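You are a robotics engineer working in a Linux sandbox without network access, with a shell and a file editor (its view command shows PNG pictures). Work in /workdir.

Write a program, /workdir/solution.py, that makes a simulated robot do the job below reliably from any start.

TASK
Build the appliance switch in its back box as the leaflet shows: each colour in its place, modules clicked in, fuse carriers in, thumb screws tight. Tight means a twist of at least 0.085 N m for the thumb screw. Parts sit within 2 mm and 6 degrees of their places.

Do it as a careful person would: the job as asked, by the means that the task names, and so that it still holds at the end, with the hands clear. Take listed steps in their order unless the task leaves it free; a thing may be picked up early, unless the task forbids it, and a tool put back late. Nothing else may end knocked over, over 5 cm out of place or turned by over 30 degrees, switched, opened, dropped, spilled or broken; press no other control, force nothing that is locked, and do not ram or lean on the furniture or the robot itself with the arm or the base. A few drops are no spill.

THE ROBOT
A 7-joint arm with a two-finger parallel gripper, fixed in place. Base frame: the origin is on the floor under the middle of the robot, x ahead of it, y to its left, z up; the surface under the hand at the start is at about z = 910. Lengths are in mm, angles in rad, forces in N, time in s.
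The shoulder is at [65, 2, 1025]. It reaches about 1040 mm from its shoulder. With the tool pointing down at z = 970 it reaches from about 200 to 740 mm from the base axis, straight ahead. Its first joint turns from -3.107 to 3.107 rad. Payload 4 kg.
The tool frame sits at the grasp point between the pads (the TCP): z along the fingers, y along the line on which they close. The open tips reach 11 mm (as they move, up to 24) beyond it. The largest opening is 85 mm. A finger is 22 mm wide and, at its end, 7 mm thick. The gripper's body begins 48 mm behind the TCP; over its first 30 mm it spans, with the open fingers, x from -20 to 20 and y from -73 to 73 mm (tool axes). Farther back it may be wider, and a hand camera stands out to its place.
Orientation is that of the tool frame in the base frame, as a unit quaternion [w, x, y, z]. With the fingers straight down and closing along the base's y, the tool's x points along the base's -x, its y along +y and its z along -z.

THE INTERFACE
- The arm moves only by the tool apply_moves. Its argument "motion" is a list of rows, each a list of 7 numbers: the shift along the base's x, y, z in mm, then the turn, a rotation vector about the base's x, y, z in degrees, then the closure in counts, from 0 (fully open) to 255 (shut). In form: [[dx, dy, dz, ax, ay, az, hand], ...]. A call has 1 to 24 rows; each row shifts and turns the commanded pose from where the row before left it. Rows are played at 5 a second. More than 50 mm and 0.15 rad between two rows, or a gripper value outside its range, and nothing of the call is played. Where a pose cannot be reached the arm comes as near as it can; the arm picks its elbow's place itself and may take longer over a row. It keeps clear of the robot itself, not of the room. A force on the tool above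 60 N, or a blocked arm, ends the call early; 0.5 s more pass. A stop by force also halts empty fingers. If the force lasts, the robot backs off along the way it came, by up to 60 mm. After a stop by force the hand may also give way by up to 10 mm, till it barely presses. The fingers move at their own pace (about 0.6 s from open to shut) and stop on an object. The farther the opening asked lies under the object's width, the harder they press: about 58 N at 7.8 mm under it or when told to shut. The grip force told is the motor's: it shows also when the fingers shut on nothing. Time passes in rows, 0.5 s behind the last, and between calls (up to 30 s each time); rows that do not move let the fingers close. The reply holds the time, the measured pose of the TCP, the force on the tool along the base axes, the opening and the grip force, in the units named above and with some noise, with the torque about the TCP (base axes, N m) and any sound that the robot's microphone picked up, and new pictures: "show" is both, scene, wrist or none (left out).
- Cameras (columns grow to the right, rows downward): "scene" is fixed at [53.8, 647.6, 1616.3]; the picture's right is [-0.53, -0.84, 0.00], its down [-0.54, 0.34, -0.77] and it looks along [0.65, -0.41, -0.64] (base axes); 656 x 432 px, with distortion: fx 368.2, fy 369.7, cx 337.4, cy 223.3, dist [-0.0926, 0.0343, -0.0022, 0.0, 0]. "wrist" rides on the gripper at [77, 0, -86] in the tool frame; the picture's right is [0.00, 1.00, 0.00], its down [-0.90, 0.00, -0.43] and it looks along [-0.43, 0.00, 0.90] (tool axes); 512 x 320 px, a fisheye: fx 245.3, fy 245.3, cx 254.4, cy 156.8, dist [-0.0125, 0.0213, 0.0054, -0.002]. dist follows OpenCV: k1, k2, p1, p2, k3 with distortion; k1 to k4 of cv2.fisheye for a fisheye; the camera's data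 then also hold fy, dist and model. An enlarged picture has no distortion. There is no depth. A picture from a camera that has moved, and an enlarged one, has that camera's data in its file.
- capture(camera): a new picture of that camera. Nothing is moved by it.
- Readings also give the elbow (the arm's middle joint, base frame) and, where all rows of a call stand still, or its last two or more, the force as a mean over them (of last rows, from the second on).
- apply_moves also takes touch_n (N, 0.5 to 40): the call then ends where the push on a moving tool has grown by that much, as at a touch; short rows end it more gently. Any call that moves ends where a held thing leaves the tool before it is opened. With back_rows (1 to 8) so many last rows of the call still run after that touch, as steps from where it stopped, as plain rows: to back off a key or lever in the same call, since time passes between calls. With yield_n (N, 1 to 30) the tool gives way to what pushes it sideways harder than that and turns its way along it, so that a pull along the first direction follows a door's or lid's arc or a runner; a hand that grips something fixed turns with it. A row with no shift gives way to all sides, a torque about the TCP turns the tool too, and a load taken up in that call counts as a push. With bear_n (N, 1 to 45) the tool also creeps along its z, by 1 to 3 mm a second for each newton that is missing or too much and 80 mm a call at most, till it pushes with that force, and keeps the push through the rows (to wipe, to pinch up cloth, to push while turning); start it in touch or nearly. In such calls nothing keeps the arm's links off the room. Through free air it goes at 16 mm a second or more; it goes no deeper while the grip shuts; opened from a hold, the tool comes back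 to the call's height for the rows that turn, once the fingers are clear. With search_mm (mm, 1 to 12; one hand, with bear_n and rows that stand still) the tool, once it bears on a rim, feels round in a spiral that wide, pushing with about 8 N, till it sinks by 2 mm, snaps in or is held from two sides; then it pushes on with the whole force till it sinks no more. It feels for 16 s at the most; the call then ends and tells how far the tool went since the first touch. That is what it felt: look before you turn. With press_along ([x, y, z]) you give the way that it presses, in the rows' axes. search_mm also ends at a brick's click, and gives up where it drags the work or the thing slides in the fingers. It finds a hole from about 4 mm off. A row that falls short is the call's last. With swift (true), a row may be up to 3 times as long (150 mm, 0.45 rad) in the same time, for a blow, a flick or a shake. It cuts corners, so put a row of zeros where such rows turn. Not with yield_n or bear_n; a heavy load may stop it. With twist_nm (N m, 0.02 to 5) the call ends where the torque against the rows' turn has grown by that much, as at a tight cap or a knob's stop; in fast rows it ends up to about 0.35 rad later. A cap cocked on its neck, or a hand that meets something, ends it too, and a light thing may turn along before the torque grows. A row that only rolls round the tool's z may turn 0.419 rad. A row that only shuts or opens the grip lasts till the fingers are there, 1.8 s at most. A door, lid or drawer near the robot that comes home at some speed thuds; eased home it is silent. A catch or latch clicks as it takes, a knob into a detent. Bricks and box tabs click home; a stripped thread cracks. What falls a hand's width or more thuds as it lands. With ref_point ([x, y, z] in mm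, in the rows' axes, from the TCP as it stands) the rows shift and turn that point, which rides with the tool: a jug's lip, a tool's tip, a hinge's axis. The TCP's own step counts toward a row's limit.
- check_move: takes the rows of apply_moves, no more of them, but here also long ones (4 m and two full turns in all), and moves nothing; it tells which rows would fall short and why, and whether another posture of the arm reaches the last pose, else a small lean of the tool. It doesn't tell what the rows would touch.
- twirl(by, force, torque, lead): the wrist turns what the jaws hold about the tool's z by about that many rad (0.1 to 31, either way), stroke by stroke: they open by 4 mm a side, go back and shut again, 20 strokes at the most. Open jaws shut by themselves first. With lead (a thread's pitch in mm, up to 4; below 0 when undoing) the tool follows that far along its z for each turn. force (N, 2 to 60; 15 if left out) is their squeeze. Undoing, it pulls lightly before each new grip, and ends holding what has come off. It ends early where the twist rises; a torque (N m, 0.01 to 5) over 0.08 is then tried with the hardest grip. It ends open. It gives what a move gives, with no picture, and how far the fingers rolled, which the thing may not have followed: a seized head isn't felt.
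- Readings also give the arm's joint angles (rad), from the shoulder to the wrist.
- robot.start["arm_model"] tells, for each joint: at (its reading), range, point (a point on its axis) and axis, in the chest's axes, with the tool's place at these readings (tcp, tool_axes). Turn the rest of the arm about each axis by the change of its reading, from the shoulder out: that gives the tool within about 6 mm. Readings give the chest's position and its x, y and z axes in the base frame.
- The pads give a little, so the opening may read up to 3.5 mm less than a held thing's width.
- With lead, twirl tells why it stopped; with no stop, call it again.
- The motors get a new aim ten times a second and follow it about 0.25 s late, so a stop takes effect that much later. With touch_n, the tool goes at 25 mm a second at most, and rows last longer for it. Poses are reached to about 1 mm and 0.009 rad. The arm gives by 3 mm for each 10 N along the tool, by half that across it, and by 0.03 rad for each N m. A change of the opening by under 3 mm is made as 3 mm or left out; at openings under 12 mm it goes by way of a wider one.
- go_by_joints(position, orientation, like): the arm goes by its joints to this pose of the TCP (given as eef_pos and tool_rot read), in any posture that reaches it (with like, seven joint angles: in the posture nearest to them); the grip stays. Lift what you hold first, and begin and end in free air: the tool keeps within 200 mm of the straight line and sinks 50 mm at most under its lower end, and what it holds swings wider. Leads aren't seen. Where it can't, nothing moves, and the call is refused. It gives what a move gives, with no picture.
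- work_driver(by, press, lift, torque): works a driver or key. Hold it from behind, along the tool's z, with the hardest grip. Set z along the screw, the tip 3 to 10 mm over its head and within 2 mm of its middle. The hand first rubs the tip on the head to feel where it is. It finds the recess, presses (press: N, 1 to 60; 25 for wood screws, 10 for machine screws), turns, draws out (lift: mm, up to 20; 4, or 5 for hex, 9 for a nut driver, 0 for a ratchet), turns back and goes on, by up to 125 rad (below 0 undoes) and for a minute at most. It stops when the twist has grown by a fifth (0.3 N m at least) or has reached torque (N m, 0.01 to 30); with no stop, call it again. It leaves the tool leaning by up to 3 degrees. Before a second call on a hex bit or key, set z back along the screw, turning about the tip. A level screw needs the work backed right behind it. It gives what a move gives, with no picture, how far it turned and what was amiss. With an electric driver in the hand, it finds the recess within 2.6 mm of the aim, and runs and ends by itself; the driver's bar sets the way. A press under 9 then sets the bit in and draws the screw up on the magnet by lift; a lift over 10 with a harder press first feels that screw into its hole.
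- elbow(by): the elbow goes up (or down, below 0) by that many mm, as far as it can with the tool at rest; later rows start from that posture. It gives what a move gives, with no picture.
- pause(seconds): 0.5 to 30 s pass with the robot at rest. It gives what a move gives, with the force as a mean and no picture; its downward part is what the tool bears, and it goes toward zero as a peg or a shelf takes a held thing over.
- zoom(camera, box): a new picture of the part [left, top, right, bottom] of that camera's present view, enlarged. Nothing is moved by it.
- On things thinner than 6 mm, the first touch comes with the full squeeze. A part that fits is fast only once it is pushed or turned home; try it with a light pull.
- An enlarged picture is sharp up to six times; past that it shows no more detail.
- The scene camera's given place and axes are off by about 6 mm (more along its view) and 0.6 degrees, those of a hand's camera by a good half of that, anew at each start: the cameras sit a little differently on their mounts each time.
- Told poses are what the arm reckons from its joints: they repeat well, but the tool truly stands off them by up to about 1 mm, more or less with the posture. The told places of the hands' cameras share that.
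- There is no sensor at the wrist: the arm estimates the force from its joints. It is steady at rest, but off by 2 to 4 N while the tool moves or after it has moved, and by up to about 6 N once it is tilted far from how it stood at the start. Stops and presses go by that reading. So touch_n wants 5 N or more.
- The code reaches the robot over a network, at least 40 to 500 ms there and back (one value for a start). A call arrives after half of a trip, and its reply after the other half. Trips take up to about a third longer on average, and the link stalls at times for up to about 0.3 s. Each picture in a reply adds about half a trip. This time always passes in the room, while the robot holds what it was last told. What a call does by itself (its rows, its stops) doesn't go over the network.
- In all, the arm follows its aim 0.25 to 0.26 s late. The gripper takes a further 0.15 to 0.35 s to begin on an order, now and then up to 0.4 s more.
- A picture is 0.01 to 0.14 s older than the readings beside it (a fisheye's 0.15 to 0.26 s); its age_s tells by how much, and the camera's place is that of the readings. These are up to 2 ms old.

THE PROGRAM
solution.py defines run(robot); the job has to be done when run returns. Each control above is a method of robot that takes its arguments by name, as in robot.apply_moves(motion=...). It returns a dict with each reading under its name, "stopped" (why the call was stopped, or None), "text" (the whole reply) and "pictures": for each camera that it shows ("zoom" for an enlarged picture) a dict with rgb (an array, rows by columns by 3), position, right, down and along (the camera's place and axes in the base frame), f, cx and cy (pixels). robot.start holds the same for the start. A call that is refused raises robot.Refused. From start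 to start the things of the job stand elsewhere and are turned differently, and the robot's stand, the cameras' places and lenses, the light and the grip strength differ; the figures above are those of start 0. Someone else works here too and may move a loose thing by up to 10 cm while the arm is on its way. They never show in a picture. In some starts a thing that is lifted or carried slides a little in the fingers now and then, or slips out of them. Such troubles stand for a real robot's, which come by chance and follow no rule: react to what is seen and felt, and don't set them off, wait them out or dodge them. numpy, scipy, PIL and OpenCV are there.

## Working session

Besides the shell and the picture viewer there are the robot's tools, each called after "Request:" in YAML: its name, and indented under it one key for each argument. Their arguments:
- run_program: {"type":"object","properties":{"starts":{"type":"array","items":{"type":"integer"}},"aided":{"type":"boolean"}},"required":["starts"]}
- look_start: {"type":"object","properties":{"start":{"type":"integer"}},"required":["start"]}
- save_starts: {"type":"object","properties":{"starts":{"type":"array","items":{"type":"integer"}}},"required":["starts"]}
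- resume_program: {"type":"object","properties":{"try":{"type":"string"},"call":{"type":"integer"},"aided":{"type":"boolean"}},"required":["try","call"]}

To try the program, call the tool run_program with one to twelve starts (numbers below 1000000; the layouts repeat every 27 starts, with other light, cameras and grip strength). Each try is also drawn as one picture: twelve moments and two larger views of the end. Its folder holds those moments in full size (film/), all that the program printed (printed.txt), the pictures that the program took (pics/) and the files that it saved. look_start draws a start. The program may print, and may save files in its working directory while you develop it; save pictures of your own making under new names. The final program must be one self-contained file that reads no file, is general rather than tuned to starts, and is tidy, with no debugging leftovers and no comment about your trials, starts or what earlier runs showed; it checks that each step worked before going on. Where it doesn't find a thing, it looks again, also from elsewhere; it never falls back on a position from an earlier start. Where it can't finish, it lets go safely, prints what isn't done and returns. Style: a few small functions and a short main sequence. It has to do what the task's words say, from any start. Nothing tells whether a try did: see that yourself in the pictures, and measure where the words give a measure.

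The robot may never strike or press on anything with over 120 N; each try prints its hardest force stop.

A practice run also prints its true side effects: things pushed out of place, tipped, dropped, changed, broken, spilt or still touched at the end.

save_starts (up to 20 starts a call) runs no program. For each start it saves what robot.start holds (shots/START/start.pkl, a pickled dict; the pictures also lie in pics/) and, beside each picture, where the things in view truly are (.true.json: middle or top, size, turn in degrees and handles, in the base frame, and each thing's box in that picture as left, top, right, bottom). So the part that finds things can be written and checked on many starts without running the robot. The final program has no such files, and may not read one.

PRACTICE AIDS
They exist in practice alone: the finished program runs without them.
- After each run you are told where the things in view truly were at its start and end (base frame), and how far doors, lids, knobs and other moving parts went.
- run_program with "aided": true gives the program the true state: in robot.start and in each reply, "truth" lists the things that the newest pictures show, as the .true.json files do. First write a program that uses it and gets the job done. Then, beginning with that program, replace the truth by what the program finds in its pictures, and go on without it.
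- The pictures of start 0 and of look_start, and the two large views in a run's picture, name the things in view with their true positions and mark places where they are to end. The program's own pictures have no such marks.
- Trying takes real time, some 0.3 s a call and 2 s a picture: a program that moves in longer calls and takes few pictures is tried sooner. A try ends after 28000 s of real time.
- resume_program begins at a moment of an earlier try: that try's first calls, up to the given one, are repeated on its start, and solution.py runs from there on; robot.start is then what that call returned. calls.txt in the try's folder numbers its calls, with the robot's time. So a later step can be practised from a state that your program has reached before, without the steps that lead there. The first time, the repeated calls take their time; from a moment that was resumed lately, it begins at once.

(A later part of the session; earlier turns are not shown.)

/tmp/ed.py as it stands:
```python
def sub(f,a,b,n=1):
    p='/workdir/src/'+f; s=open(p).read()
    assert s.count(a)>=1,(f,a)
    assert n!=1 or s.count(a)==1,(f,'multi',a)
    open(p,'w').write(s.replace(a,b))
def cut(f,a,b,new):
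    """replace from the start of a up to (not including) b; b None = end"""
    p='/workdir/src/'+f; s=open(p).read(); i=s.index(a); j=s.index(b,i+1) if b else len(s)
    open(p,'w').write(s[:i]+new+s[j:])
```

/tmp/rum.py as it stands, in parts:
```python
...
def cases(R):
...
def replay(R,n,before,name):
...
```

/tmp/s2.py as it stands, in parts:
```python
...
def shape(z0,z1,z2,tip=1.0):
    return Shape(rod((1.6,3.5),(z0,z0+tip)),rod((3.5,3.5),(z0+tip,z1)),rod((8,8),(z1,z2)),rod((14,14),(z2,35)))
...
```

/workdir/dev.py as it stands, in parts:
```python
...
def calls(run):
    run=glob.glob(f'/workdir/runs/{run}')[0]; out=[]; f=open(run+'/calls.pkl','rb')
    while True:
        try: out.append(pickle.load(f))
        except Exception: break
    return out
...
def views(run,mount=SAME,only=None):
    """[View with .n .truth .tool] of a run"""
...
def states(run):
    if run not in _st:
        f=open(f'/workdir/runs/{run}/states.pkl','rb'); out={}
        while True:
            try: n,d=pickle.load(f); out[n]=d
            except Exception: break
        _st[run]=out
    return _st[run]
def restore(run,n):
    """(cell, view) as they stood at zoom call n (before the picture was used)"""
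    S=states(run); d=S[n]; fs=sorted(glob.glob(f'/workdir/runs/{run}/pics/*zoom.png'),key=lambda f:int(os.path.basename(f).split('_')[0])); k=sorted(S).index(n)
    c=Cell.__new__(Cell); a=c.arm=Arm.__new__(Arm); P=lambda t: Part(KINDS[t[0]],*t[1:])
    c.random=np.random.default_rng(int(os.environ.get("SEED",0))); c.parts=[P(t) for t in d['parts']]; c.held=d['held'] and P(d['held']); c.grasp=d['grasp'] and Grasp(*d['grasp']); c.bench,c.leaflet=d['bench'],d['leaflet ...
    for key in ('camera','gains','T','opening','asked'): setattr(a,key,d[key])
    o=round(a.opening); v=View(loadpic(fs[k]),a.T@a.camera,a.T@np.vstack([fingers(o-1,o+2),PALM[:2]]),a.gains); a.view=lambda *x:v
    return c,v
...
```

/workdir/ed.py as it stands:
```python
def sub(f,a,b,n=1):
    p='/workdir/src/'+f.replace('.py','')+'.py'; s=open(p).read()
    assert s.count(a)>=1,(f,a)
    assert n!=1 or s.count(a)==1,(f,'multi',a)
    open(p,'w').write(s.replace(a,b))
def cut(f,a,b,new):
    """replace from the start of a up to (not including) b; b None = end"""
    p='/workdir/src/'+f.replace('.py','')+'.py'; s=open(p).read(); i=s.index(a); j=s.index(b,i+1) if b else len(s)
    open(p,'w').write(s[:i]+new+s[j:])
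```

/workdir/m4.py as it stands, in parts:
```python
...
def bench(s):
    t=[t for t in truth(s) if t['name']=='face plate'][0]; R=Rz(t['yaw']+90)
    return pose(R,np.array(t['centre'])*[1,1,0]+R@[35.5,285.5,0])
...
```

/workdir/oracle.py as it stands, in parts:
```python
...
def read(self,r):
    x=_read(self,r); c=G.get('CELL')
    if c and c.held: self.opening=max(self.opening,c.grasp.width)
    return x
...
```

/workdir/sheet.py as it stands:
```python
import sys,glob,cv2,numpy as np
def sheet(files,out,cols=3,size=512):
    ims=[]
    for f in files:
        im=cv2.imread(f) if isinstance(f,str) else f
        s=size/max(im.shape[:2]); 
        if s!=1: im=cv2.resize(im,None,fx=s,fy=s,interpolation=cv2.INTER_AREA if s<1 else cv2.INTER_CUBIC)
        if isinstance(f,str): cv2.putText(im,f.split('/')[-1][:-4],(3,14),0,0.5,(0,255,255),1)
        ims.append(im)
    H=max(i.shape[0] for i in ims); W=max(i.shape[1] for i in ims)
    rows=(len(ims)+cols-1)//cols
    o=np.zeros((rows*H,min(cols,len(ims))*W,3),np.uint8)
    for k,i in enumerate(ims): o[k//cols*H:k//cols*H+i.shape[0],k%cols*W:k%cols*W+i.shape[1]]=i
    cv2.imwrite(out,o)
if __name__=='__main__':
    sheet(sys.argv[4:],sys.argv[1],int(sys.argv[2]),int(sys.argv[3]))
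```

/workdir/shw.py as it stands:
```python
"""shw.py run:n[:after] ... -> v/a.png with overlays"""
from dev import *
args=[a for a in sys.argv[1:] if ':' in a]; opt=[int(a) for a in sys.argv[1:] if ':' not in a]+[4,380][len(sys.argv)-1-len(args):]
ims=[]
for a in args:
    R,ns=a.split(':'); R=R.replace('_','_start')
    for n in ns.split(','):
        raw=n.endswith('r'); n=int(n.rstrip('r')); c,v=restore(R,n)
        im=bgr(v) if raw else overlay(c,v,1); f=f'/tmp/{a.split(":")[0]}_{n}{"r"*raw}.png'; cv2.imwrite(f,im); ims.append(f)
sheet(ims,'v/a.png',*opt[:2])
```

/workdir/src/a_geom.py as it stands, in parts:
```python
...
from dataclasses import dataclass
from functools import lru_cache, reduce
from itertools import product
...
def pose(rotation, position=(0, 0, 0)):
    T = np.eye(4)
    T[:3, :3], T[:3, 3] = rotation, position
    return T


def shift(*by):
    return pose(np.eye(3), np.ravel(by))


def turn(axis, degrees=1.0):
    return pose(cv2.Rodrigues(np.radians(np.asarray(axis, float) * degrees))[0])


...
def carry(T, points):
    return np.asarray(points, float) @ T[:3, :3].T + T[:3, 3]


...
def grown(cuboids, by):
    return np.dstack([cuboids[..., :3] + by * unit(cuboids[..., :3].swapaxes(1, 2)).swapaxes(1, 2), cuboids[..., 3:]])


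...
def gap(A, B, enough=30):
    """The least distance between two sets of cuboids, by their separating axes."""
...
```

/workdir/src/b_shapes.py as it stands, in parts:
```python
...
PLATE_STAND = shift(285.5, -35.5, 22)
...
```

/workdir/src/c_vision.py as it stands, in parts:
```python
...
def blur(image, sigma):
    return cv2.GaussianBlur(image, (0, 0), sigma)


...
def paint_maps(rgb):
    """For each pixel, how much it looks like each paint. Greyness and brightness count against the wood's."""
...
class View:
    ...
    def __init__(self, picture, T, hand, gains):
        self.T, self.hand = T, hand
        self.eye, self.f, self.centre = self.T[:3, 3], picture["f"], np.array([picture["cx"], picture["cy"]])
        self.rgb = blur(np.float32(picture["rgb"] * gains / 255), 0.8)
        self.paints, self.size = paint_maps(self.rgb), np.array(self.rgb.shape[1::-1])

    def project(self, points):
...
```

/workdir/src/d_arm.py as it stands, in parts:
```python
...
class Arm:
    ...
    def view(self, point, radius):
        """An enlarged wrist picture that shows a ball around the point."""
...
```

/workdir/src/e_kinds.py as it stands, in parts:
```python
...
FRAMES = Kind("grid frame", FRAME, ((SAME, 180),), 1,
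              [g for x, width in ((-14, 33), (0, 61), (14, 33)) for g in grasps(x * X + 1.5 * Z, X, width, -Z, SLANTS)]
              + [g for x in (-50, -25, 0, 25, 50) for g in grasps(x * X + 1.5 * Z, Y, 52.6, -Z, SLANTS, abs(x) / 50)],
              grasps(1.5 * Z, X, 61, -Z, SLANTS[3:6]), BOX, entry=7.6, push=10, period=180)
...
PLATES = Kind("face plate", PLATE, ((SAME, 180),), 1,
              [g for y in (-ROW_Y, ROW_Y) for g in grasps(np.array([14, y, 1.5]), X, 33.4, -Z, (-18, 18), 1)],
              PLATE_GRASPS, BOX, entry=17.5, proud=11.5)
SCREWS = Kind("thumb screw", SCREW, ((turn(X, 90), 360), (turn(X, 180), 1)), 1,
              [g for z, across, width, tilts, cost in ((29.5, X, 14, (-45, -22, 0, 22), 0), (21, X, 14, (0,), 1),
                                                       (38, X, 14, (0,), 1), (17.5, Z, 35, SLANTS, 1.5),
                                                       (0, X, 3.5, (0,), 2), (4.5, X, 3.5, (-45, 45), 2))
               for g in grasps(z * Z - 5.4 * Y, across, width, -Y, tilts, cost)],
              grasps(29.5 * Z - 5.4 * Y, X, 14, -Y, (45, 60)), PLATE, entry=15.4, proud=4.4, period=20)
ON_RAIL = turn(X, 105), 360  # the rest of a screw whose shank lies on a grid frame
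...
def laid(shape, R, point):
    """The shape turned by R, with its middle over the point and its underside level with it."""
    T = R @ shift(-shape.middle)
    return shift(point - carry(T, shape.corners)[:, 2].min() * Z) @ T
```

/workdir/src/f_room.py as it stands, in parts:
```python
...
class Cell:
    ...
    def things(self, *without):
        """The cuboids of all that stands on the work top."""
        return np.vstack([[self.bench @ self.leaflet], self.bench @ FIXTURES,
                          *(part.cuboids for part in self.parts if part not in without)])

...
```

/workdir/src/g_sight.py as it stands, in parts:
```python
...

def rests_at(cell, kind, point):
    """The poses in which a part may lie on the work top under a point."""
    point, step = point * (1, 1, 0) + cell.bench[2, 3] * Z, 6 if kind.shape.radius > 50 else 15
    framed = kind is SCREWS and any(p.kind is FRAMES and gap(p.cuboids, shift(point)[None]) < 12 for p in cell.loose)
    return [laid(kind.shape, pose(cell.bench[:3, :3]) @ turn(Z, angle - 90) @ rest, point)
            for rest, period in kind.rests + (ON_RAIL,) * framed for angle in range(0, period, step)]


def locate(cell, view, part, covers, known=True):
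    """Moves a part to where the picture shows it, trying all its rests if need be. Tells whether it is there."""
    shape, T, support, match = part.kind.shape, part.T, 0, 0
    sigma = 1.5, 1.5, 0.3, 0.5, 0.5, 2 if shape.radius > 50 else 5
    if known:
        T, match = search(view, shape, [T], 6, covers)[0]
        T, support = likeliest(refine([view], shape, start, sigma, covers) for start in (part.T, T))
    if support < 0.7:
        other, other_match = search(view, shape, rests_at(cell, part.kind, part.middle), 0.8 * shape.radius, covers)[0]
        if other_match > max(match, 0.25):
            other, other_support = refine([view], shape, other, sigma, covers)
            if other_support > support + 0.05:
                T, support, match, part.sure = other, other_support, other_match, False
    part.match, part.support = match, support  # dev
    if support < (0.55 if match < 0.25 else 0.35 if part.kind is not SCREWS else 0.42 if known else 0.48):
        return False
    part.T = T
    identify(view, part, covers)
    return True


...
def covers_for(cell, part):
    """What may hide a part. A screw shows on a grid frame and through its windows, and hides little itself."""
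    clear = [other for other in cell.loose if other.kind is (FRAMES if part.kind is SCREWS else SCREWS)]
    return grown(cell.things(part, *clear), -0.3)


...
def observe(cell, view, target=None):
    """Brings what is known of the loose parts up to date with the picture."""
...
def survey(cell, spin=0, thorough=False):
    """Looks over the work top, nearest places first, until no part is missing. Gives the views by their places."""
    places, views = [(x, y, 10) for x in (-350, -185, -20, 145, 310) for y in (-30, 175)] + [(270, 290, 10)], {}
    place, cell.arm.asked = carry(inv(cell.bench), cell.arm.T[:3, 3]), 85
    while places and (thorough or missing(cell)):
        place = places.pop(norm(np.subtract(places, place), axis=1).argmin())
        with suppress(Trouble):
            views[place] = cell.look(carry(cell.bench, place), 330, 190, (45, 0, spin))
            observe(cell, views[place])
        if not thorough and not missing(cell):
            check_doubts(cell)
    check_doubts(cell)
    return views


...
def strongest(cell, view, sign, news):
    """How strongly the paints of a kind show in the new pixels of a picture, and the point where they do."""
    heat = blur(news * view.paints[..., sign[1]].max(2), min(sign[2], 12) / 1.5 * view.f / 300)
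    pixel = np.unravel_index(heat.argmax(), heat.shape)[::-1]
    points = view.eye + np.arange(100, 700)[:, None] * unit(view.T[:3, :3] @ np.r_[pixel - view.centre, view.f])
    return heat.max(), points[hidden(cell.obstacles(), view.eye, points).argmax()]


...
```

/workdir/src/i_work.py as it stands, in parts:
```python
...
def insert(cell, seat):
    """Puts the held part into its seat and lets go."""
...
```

```bash
cd /workdir && awk -F'[][ ]' '$2>=385 && $2<=425' runs/024_start113/log.txt | grep -v "\]    \." | cut -c1-200; python3 - <<'EOF'
import sys; sys.path.insert(0,'/workdir')
from dev import *
R='024_start113'; S=states(R); C={n:r for n,_,_,r in calls(R)}
for n in S:
    if 380<n<443:
        t=[t for t in C[n].get('truth') or [] if 'plate' in t['name']]
        print(n,[(x['centre'],x['tilt'],x['yaw']) for x in t],carry(inv(S[n]['bench']),S[n]['T'][:3,3]).round())
EOF
for s in 109 111 115; do echo == $s; grep -E "INJECT|TROUBLE" runs/024_start$s/log.txt | tail -3 | cut -c1-160; tail -3 runs/024_start$s/log.txt | cut -c1-200; cat runs/024_start$s/printed.txt | tail -3; done
```

```text
[386 794s]   seen fuse carrier [-138.9  170.6   11.2] up [0. 0. 1.] m 0.77 s 0.74 ([0.13, 0.02], 0.5) | fuse c err [-0.7  0.2 -0.2]
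[386 794s]   seen fuse carrier [-133.2  -28.    11.5] up [0. 0. 1.] m 0.75 s 0.67 ([0.15, 0.01], 0.38) | fuse c err [-0.4  0.1  0.2]
[386 794s]   seen thumb screw [ 88.8 152.5   6.5] up [-0.  1.  0.] m 0.49 s 0.60  | thumb  err [-0.3  1.4  0.2]
[386 794s]   seen thumb screw [150.4 -41.    6.7] up [0. 1. 0.] m 0.64 s 0.65  | thumb  err [-193.7  -60.6    0.3]
[388 797s]   seen fuse carrier [-138.5  171.6   11. ] up [0. 0. 1.] m 0.75 s 0.74 ([0.13, 0.02], 0.5) | fuse c err [ 0.3 -0.2 -0.3]
[388 797s]   seen fuse carrier [-341.8  -94.2   11.9] up [-0. -0.  1.] m 0.72 s 0.74 ([0.16, -0.0], 0.47) | fuse c err [-0.  -0.5  0.5]
[388 797s]   seen fuse carrier [-300.4 -106.9   12. ] up [0. 0. 1.] m 0.71 s 0.72 ([0.16, 0.01], 0.42) | fuse c err [0.4 0.1 0.7]
[388 797s]   seen fuse carrier [-133.3  -27.3   11.4] up [0. 0. 1.] m 0.75 s 0.68 ([0.15, 0.01], 0.38) | fuse c err [0.4 0.2 0.1]
[390 800s]   seen fuse carrier [-342.6  -94.7   11.8] up [-0. -0.  1.] m 0.68 s 0.63 ([0.16, -0.0], 0.47) | fuse c err [-0.5  0.3  0.5]
[390 800s]   seen fuse carrier [-301.4 -106.9   12. ] up [0. 0. 1.] m 0.69 s 0.71 ([0.16, 0.01], 0.42) | fuse c err [0.4 1.1 0.7]
[394 805s]   seen fuse carrier [-138.5  171.5   11. ] up [0. 0. 1.] m 0.78 s 0.66 ([0.13, 0.02], 0.5) | fuse c err [ 0.1 -0.2 -0.4]
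[396 807s]   seen fuse carrier [-139.4  170.5   11. ] up [0. 0. 1.] m 0.74 s 0.69 ([0.13, 0.02], 0.5) | fuse c err [-0.9  0.7 -0.4]
[396 807s]   seen thumb screw [ 89.3 153.2   6.5] up [-0.  1.  0.] m 0.56 s 0.57  | thumb  err [0.4 0.9 0.2]
[398 810s]   seen thumb screw [ 90.  155.4   6.5] up [-0.  1.  0.] m 0.66 s 0.60  | thumb  err [2.6 0.3 0.2]
[406 822s]   seen thumb screw [ 89.6 153.3   6.4] up [-0.  1.  0.] m 0.59 s 0.54  | thumb  err [0.5 0.7 0.1]
[406 822s]   seen thumb screw [152.5 -40.2   6.7] up [0. 1. 0.] m 0.61 s 0.50  | thumb  err [-192.9  -62.7    0.4]
[406 822s] rummage face plate 0.3 [-39.42 245.53  50.86]
[411 835s] rummaged first 16 [0.15, 0.14, 0.14]
[411 835s] rummaged next [0.15]
[411 835s] rummaged next [0.16]
[411 835s] rummaged [0.16, 0.15, 0.15] 0.16
[411 835s] rummage face plate 0.3 [123.17 243.83  53.76]
[416 848s] rummaged first 4 [0.35, 0.33, 0.05]
[416 848s] rummaged next [0.36]
[416 848s] rummaged next [0.37]
[416 848s] rummaged [0.37, 0.36, 0.35] 0.37
[416 848s] rummage face plate 0.3 [-234.72  255.91   61.17]
[421 894s] rummaged first 5 [0.13, 0.12, 0.09]
[421 894s] rummaged next [0.19]
[421 894s] rummaged next [0.24]
[421 894s] rummaged [0.24, 0.19, 0.18] 0.23
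[423 927s]   seen fuse carrier [-138.3  171.3   11. ] up [0. 0. 1.] m 0.73 s 0.79 ([0.13, 0.02], 0.5) | fuse c err [-0.1 -0.4 -0.4]
[425 930s]   seen fuse carrier [-137.6  172.2   11. ] up [0. 0. 1.] m 0.71 s 0.75 ([0.13, 0.02], 0.5) | fuse c err [ 0.8 -1.1 -0.4]
382 [([544.0, -286.0, 938.0], 1, -90.0)] [ -2.  -6. 214.]
384 [([544.0, -286.0, 938.0], 1, -90.0)] [ -2.  -6. 214.]
386 [([544.0, -286.0, 938.0], 1, -90.0)] [ -18. -137.  205.]
388 [([544.0, -286.0, 938.0], 1, -90.0)] [-150. -130.  206.]
390 [([544.0, -286.0, 938.0], 1, -90.0)] [-321.  -74.  226.]
392 [([544.0, -286.0, 938.0], 1, -90.0)] [-303.   78.  206.]
394 [([544.0, -286.0, 938.0], 1, -90.0)] [-159.   72.  206.]
396 [([544.0, -286.0, 938.0], 1, -90.0)] [-20. 122. 226.]
398 [([544.0, -286.0, 938.0], 1, -90.0)] [121.  70. 206.]
400 [([544.0, -286.0, 938.0], 1, -90.0)] [264.  79. 206.]
402 [([544.0, -286.0, 938.0], 1, -90.0)] [234. 190. 205.]
404 [([544.0, -286.0, 938.0], 1, -90.0)] [279. -74. 226.]
406 [([544.0, -286.0, 938.0], 1, -90.0)] [ 112. -132.  205.]
408 [([544.0, -286.0, 938.0], 1, -90.0)] [ 14. 212. 157.]
411 [([544.0, -286.0, 938.0], 1, -90.0)] [-92. 208. 155.]
413 [([544.0, -286.0, 938.0], 1, -90.0)] [168. 200. 160.]
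416 [([544.0, -286.0, 938.0], 1, -90.0)] [ 64. 218. 158.]
419 [([544.0, -286.0, 938.0], 1, -90.0)] [-170.  216.  155.]
421 [([544.0, -286.0, 938.0], 1, -90.0)] [-250.  209.  174.]
423 [([544.0, -286.0, 938.0], 1, -90.0)] [-218.   82.  210.]
425 [([544.0, -286.0, 938.0], 1, -90.0)] [-363.   77.  210.]
427 [([544.0, -286.0, 938.0], 1, -90.0)] [-347. -128.  210.]
429 [([544.0, -286.0, 938.0], 1, -90.0)] [-191. -172.  183.]
431 [([544.0, -286.0, 938.0], 1, -90.0)] [ -70. -162.  182.]
433 [([544.0, -286.0, 938.0], 1, -90.0)] [  55. -138.  183.]
435 [([544.0, -286.0, 938.0], 1, -90.0)] [220. -68. 210.]
437 [([544.0, -286.0, 938.0], 1, -90.0)] [226. 123. 210.]
439 [([544.0, -286.0, 938.0], 1, -90.0)] [176. 184. 182.]
441 [([544.0, -286.0, 938.0], 1, -90.0)] [ 74. 107. 210.]
== 109
[367 797s] INJECT 10 face plate [ 0.01 -0.07 91.09]
[369 802s] TROUBLE the move was stopped: the held thing left the tool 
[372 805s] rummage face plate 0.96 [-31.81  -6.02  19.84]
[373 807s]    . ('apply_moves', {}, 7) [579.5, 74.6, 1043.4] F [1.4, -0.3, -1.4] op 84.7 q3 0.36 
[375 811s]    . ('apply_moves', {}, 12) [552.0, 178.9, 1045.9] F [-1.3, -0.7, -0.3] op 84.7 q3 0.73 
== 111
[387 799s] INJECT 10 face plate [ 81.36 -10.2   85.08]
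[389 804s] TROUBLE the move was stopped: the held thing left the tool 
[393 810s] rummage face plate 0.95 [67.48 61.52 48.42]
[394 812s]    . ('apply_moves', {}, 7) [322.1, -418.5, 1073.4] F [-0.8, -0.5, -1.0] op 85.3 q3 0.07 
[396 817s]    . ('apply_moves', {}, 18) [407.2, -352.1, 1070.9] F [-2.4, 0.6, -0.7] op 85.3 q3 0.07 
== 115
[268 629s] TROUBLE the yellow switch is not where it was 
[311 711s] INJECT 5 yellow switch [50.16 -7.35 86.5 ]
[313 716s] TROUBLE the move was stopped: the held thing left the tool 
[361 824s] rummage module 0.38 [-153.47  208.17   -2.63]
[362 843s]    . ('apply_moves', {}, 10) [568.4, 363.4, 1019.0] F [-1.9, 1.1, 2.5] op 85.1 q3 -0.12 
[364 846s]    . ('apply_moves', {}, 11) [544.2, 440.7, 1014.3] F [0.1, -0.7, 0.0] op 85.1 q3 0.4 
```

```bash
cd /workdir && (dmesg 2>/dev/null | tail -3; free -m | head -2; nproc; cat /sys/fs/cgroup/memory.max /sys/fs/cgroup/memory.events 2>/dev/null); stat -c '%y %n' runs/024_start1{09,11,15}/log.txt; awk -F'[][ ]' '$2>=585 && $2<=612' runs/024_start116/log.txt | grep -v "\]    \." | cut -c1-190; python3 shw.py 024_116:610,613 024_119:548r,551 024_110:593r,596 3 400
```

```text
               total        used        free      shared  buff/cache   available
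Mem:            3987         451        3457          13         354        3535
2
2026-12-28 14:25:02.729596918 +0000 runs/024_start109/log.txt
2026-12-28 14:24:52.990757791 +0000 runs/024_start111/log.txt
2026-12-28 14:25:04.071453554 +0000 runs/024_start115/log.txt
[585 1409s] put down fuse module -0.45 [-276.55   58.02   12.94  104.4   -27.76  115.34]
[587 1412s] plan fuse module [(0, 39, 1.8), (43, 39, 1.3), (43, 1, 1.2), (1, 1, 2.3)] 158
[590 1422s]   seen fuse module [-278.8   60.6   12.3] up [1.  0.  0.1] m 0.62 s 0.86 (0.0, 192) | fuse m err [-0.7 -0.   0.5]
[592 1426s] take fuse module 42 left 1.1 [-0.73  0.83 -0.03  0.03 -0.23 -0.17]
[596 1437s] put down fuse module -0.07 [-220.      0.     22.     -0.     -0.   -119.78]
[598 1440s] plan fuse module [(0, 1, 1.2), (1, 1, 2.3)] 4
[600 1442s]   seen fuse module [-218.8    0.3   18. ] up [-0. -0.  1.] m 0.52 s 0.87 (0.0, 192) | fuse m err [-0.3  0.2  1.2]
[602 1447s] take fuse module 32 left 0.89 [-0.61 -0.45 -0.47 -0.17  0.1   0.44]
[606 1459s] TROUBLE the move was stopped: stopped in row 12: the held thing left the tool; the commanded pose is now the measured one 
[609 1464s] rummage module 0.87 [-12.78 -28.38  19.79]Traceback (most recent call last):
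  File "/workdir/shw.py", line 8, in <module>
    raw=n.endswith('r'); n=int(n.rstrip('r')); c,v=restore(R,n)
                                                   ~~~~~~~^^^^^
  File "/workdir/dev.py", line 99, in restore
    S=states(run); d=S[n]; fs=sorted(glob.glob(f'/workdir/runs/{run}/pics/*zoom.png'),key=lambda f:int(os.path.basename(f).split('_')[0])); k=sorted(S).index(n)
                     ~^^^
KeyError: 610
```

```bash
cd /workdir && python3 shw.py 024_116:609,613 024_119:547r,551 024_110:596r,604 3 400; cat > /tmp/mem.py <<'EOF'
import sys,resource
sys.argv=['','lib']
exec(open('/tmp/rum.py').read())
print('base MB',resource.getrusage(resource.RUSAGE_SELF).ru_maxrss/1e3)
import cProfile,pstats
R='024_start120'; n,before,name=cases(R)[0]
pr=cProfile.Profile(); pr.enable(); replay(R,n,before,name); pr.disable()
print('peak MB',resource.getrusage(resource.RUSAGE_SELF).ru_maxrss/1e3)
pstats.Stats(pr).sort_stats('cumtime').print_stats(16)
EOF
./rx /tmp/mem.py | cut -c1-170 | grep -v "^$"; grep -h "end, cpu" runs/024*/log.txt
```

```text
base MB 99.132
start120:431 face plate seed [116.  49.  -2.] sup [11] [0.76, 0.76, 0.76] [0.76] truth [137.  11.  29.] tilt 20 face plate err 0.3 tilt 20 cpu 56
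peak MB 216.812
         3154171 function calls (3154150 primitive calls) in 56.550 seconds
   Ordered by: cumulative time
   List reduced from 400 to 16 due to restriction <16>
   ncalls  tottime  percall  cumtime  percall filename:lineno(function)
        1    0.002    0.002   56.551   56.551 <string>:14(replay)
        1    0.001    0.001   56.133   56.133 /workdir/src/g_sight.py:268(search_box)
        1    0.003    0.003   56.102   56.102 /workdir/src/g_sight.py:240(rummage)
        4    0.001    0.000   56.081   14.020 /workdir/src/g_sight.py:230(fit_freely)
       12    0.069    0.006   46.584    3.882 /workdir/src/g_sight.py:208(lying_poses)
       24    0.211    0.009   46.190    1.925 /workdir/src/c_vision.py:118(search)
     2880    0.868    0.000   28.305    0.010 /workdir/src/c_vision.py:107(template)
     4149    0.582    0.000   26.279    0.006 /workdir/src/b_shapes.py:34(cast)
    78831   20.014    0.000   23.281    0.000 /workdir/src/b_shapes.py:19(depth)
     2880    0.123    0.000   16.279    0.006 {built-in method builtins.sum}
    14400    0.039    0.000   16.155    0.001 /workdir/src/c_vision.py:128(<genexpr>)
    11520   16.117    0.001   16.117    0.001 {matchTemplate}
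       47    0.001    0.000    9.473    0.202 /workdir/src/c_vision.py:185(refine)
       47    2.610    0.056    9.470    0.201 /workdir/src/c_vision.py:162(fit)
      423    1.102    0.003    5.338    0.013 /workdir/src/c_vision.py:136(edge_marks)
   359930    5.099    0.000    5.099    0.000 {method 'reduce' of 'numpy.ufunc' objects}
[735 2132s] end, cpu 355.27
[1181 2807s] end, cpu 662.82
[788 2296s] end, cpu 276.42
[640 1644s] end, cpu 804.2
[547 1197s] end, cpu 322.27
[739 2009s] end, cpu 751.91
[678 2087s] end, cpu 407.67
[987 2568s] end, cpu 431.56
[743 2340s] end, cpu 335.18
```

View /workdir/v/a.png

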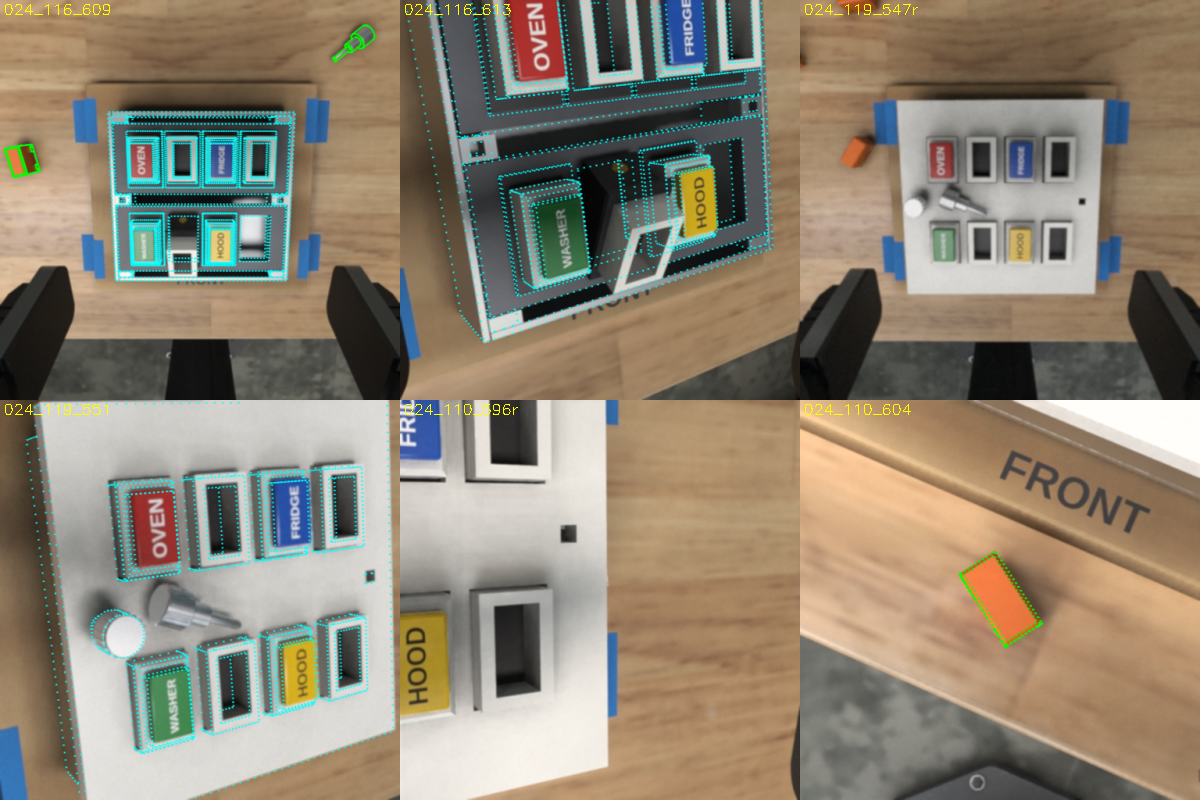

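```bash
cd /workdir && awk -F'[][ ]' '$2>=551 && $2<=557' runs/024_start119/log.txt | cut -c1-230; echo; awk -F'[][ ]' '$2>=596 && $2<=610' runs/024_start110/log.txt | cut -c1-230; cat > /tmp/t1.py <<'EOF'
from dev import *
for R,ns in (('024_start119',(535,547,559,571)),('024_start110',(585,590,596,611,649,702,820))):
    S=states(R); C={n:r for n,_,_,r in calls(R)}
    for n in S:
        if any(abs(n-k)<3 for k in ns):
            B=S[n]['bench']; print(R[-3:],n,[(carry(inv(B),t['centre']).round(),t['yaw'],t['tilt']) for t in C[n].get('truth') or [] if 'screw' in t['name']])
EOF
./rx /tmp/t1.py
```

```text
[551 1540s] rummaged first 56 [0.66, 0.65, 0.65]
[551 1540s] rummaged next [0.66]
[551 1540s] rummaged next [0.67]
[551 1540s] rummaged [0.67, 0.66, 0.66] 0.66
[551 1540s]   fallen thumb screw [-26.2  -0.8  65.1] up [-0.8 -0.6  0. ] m 0.00 s 0.00  | thumb  err [ 0.  -1.3 -0.1]
[551 1540s] nudge thumb screw [-26.2  -0.8  65.1] up [0. 1. 0.] m 0.00 s 0.00  | thumb  err [ 0.  -1.3 -0.1] [30.    0.15 -0.  ] -0.33 17.0
[552 1563s]    . ('apply_moves', {}, 7) [580.9, 34.3, 1040.2] F [-0.5, -0.4, 3.0] op 0.0 q3 0.07 
[553 1566s]    . ('apply_moves', {'touch_n': 6}, 3) [581.0, 34.3, 1005.7] F [-0.6, -0.1, 4.8] op 0.0 q3 0.07 
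[554 1568s]    . ('apply_moves', {'bear_n': 5, 'press_along': [0, 0, -1]}, 4) [581.0, 34.2, 1005.7] F [-0.8, -0.1, 6.3] op 0.0 q3 0.07 
[555 1570s]    . ('apply_moves', {'touch_n': 12}, 2) [580.4, 4.1, 1004.8] F [-0.5, 2.2, 2.9] op 0.0 q3 0.07 
[556 1572s]    . ('apply_moves', {}, 2) [580.8, 4.8, 1040.3] F [0.2, 0.6, 2.5] op 0.0 q3 0.07 
[556 1572s] TROUBLE the thumb screw lay where it could not be gripped 
[557 1574s]    . ('apply_moves', {}, 1) [580.8, 4.4, 1049.9] F [-0.5, 0.6, 1.8] op 0.0 q3 0.07 

[596 1440s] rummaged first 35 [0.67, 0.66, 0.66]
[596 1440s] rummaged next [0.68]
[596 1440s] rummaged next [0.68]
[596 1440s] rummaged [0.68, 0.67, 0.66] 0.67
[596 1440s]   fallen thumb screw [82.7 -3.8 22.6] up [-0.1  1.   0.1] m 0.00 s 0.00  | thumb  err [-0.1  0.3 -1.1]
[597 1454s]    . ('apply_moves', {}, 9) [376.6, 146.5, 998.7] F [-0.9, 0.0, 0.7] op 85.2 q3 0.35 
[598 1454s]   seen fuse carrier [  -7.9 -115.8   10.9] up [ 0. -0.  1.] m 0.78 s 0.92 ([0.01, 0.03], 0.04) | fuse c err [0.6 1.5 0.1]
[599 1458s]    . ('apply_moves', {}, 5) [406.3, 135.7, 1004.4] F [-0.5, 0.2, -0.6] op 85.2 q3 0.85 
[600 1458s]   seen fuse carrier [  -7.3 -116.2   10.8] up [-0. -0.  1.] m 0.71 s 0.81 ([0.16, 0.0], 0.3) | fuse c err [0.2 0.9 0.1]
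[601 1461s]    . ('apply_moves', {}, 11) [381.3, 194.9, 992.9] F [-2.8, -0.2, -0.3] op 85.2 q3 0.9 
[602 1461s]   seen fuse carrier [  -7.9 -115.9   10.7] up [ 0. -0.  1.] m 0.74 s 0.88 ([0.12, -0.02], 0.26) | fuse c err [ 0.5  1.5 -0.1]
[603 1465s]    . ('apply_moves', {}, 8) [376.5, 146.9, 998.8] F [-1.4, 0.8, 0.9] op 85.2 q3 0.74 
[604 1465s]   seen fuse carrier [  -8.1 -116.    10.8] up [ 0. -0.  1.] m 0.78 s 0.88 ([0.0, 0.03], 0.04) | fuse c err [ 0.4  1.7 -0. ]
[604 1465s] nudge thumb screw [82.7 -3.8 22.6] up [0.  1.  0.1] m 0.00 s 0.00  | thumb  err [-0.1  0.3 -1.1] [45.3  77.77 -0.  ] 39.0 3.72
[605 1472s]    . ('apply_moves', {}, 11) [515.2, 66.5, 1000.2] F [-1.1, -0.1, 0.7] op 0.0 q3 1.18 
[606 1474s]    . ('apply_moves', {'touch_n': 6}, 3) [514.8, 64.8, 976.4] F [-2.5, -2.3, -0.5] op 0.0 q3 1.18 
[607 1476s]    . ('apply_moves', {'bear_n': 5, 'press_along': [0, 0, -1]}, 4) [515.2, 64.6, 973.2] F [-1.3, -4.7, 2.6] op 0.0 q3 1.18 
[608 1480s]    . ('apply_moves', {'touch_n': 12}, 5) [593.0, 22.2, 971.8] F [-0.6, -0.8, -1.2] op 0.0 q3 1.09 
[609 1481s]    . ('apply_moves', {}, 2) [592.7, 22.1, 1006.9] F [-1.5, 0.3, -0.7] op 0.0 q3 1.09 
[609 1481s] TROUBLE the thumb screw lay where it could not be gripped 
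[610 1482s]    . ('apply_moves', {}, 3) [593.2, 21.8, 1051.4] F [0.8, 0.2, 0.3] op 0.0 q3 1.11 
119 535 [(array([-25.,   3.,  63.]), -7.0, 78)]
119 537 [(array([-25.,   3.,  63.]), -7.0, 78)]
119 547 [(array([-28.,  -1.,  65.]), -22.0, 89)]
119 549 [(array([-28.,  -1.,  65.]), -22.0, 89)]
119 559 [(array([-28.,  -1.,  65.]), -22.0, 89)]
119 561 [(array([-28.,  -1.,  65.]), -22.0, 89)]
119 571 [(array([-28.,   0.,  65.]), -22.0, 90)]
119 573 [(array([-28.,   0.,  65.]), -22.0, 90)]
110 584 [(array([83., -4., 24.]), -85.0, 90)]
110 586 [(array([83., -4., 24.]), -85.0, 90)]
110 588 [(array([83., -4., 24.]), -85.0, 90)]
110 590 [(array([83., -4., 24.]), -85.0, 90)]
110 592 [(array([83., -4., 24.]), -85.0, 90)]
110 594 [(array([83., -4., 24.]), -85.0, 90)]
110 596 [(array([83., -4., 24.]), -85.0, 90)]
110 598 [(array([83., -4., 24.]), -85.0, 90)]
110 613 [(array([83., -4., 24.]), -85.0, 90)]
110 647 [(array([83., -4., 24.]), -85.0, 90)]
110 649 [(array([83., -4., 24.]), -85.0, 90)]
110 651 [(array([83., -4., 24.]), -85.0, 90)]
110 700 [(array([77., -4., 24.]), 95.0, 90)]
110 702 [(array([77., -4., 24.]), 95.0, 90)]
110 704 [(array([77., -4., 24.]), 95.0, 90)]
110 818 [(array([77., -4., 24.]), 95.0, 90)]
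110 820 [(array([77., -4., 24.]), 95.0, 90)]
110 822 [(array([77., -4., 24.]), 95.0, 90)]
```

```bash
cd /workdir && cat > /tmp/e4.py <<'EOF'
from ed import *
# memory
sub('a_geom','from functools import lru_cache, reduce','from functools import cached_property, lru_cache, reduce')
sub('c_vision','''        self.paints, self.size = paint_maps(self.rgb), np.array(self.rgb.shape[1::-1])
''','''        self.size = np.array(self.rgb.shape[1::-1])

    @cached_property
    def paints(self):
        return paint_maps(self.rgb)
''')
sub('g_sight','''            observe(cell, views[place])
''','''            observe(cell, copy(views[place]))
''')
sub('g_sight','''    heat = blur(news * view.paints[..., sign[1]].max(2),''','''    heat = blur(news * paint_maps(view.rgb)[..., sign[1]].max(2),''')
# plate on its stand
cut('g_sight','def rests_at(','def locate(','''def rests_at(cell, kind, point):
    """The poses in which a part may lie under a point: on the work top, a screw on a frame, the plate on its stand."""
    stand, step = (cell.bench @ PLATE_STAND)[:3, 3], 6 if kind.shape.radius > 50 else 15
    point = np.r_[point[:2], stand[2] if kind is PLATES and norm((point - stand)[:2]) < 75 else cell.bench[2, 3]]
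    framed = kind is SCREWS and any(p.kind is FRAMES and gap(p.cuboids, shift(point)[None]) < 12 for p in cell.loose)
    return [laid(kind.shape, pose(cell.bench[:3, :3]) @ turn(Z, angle - 90) @ rest, point)
            for rest, period in kind.rests + (ON_RAIL,) * framed for angle in range(0, period, step)]


''')
sub('g_sight','''    return grown(cell.things(part, *clear), -0.3)
''','''    return grown(np.delete(cell.things(part, *clear), [2] * (part.kind is PLATES), 0), -0.3)
''')
EOF
./rx /tmp/e4.py; cat > /tmp/t2.py <<'EOF'
from dev import *
import dev
dev.log=lambda *a:print(*a) if 'plate' in str(a) else None
for n in (400,404,406,435,437):
    c,v=restore('024_start113',n); t0=time.time(); observe(c,v); print(n,round(time.time()-t0))
EOF
./rx /tmp/t2.py
```

```text
400 1
404 2
406 2
435 2
437 1
```

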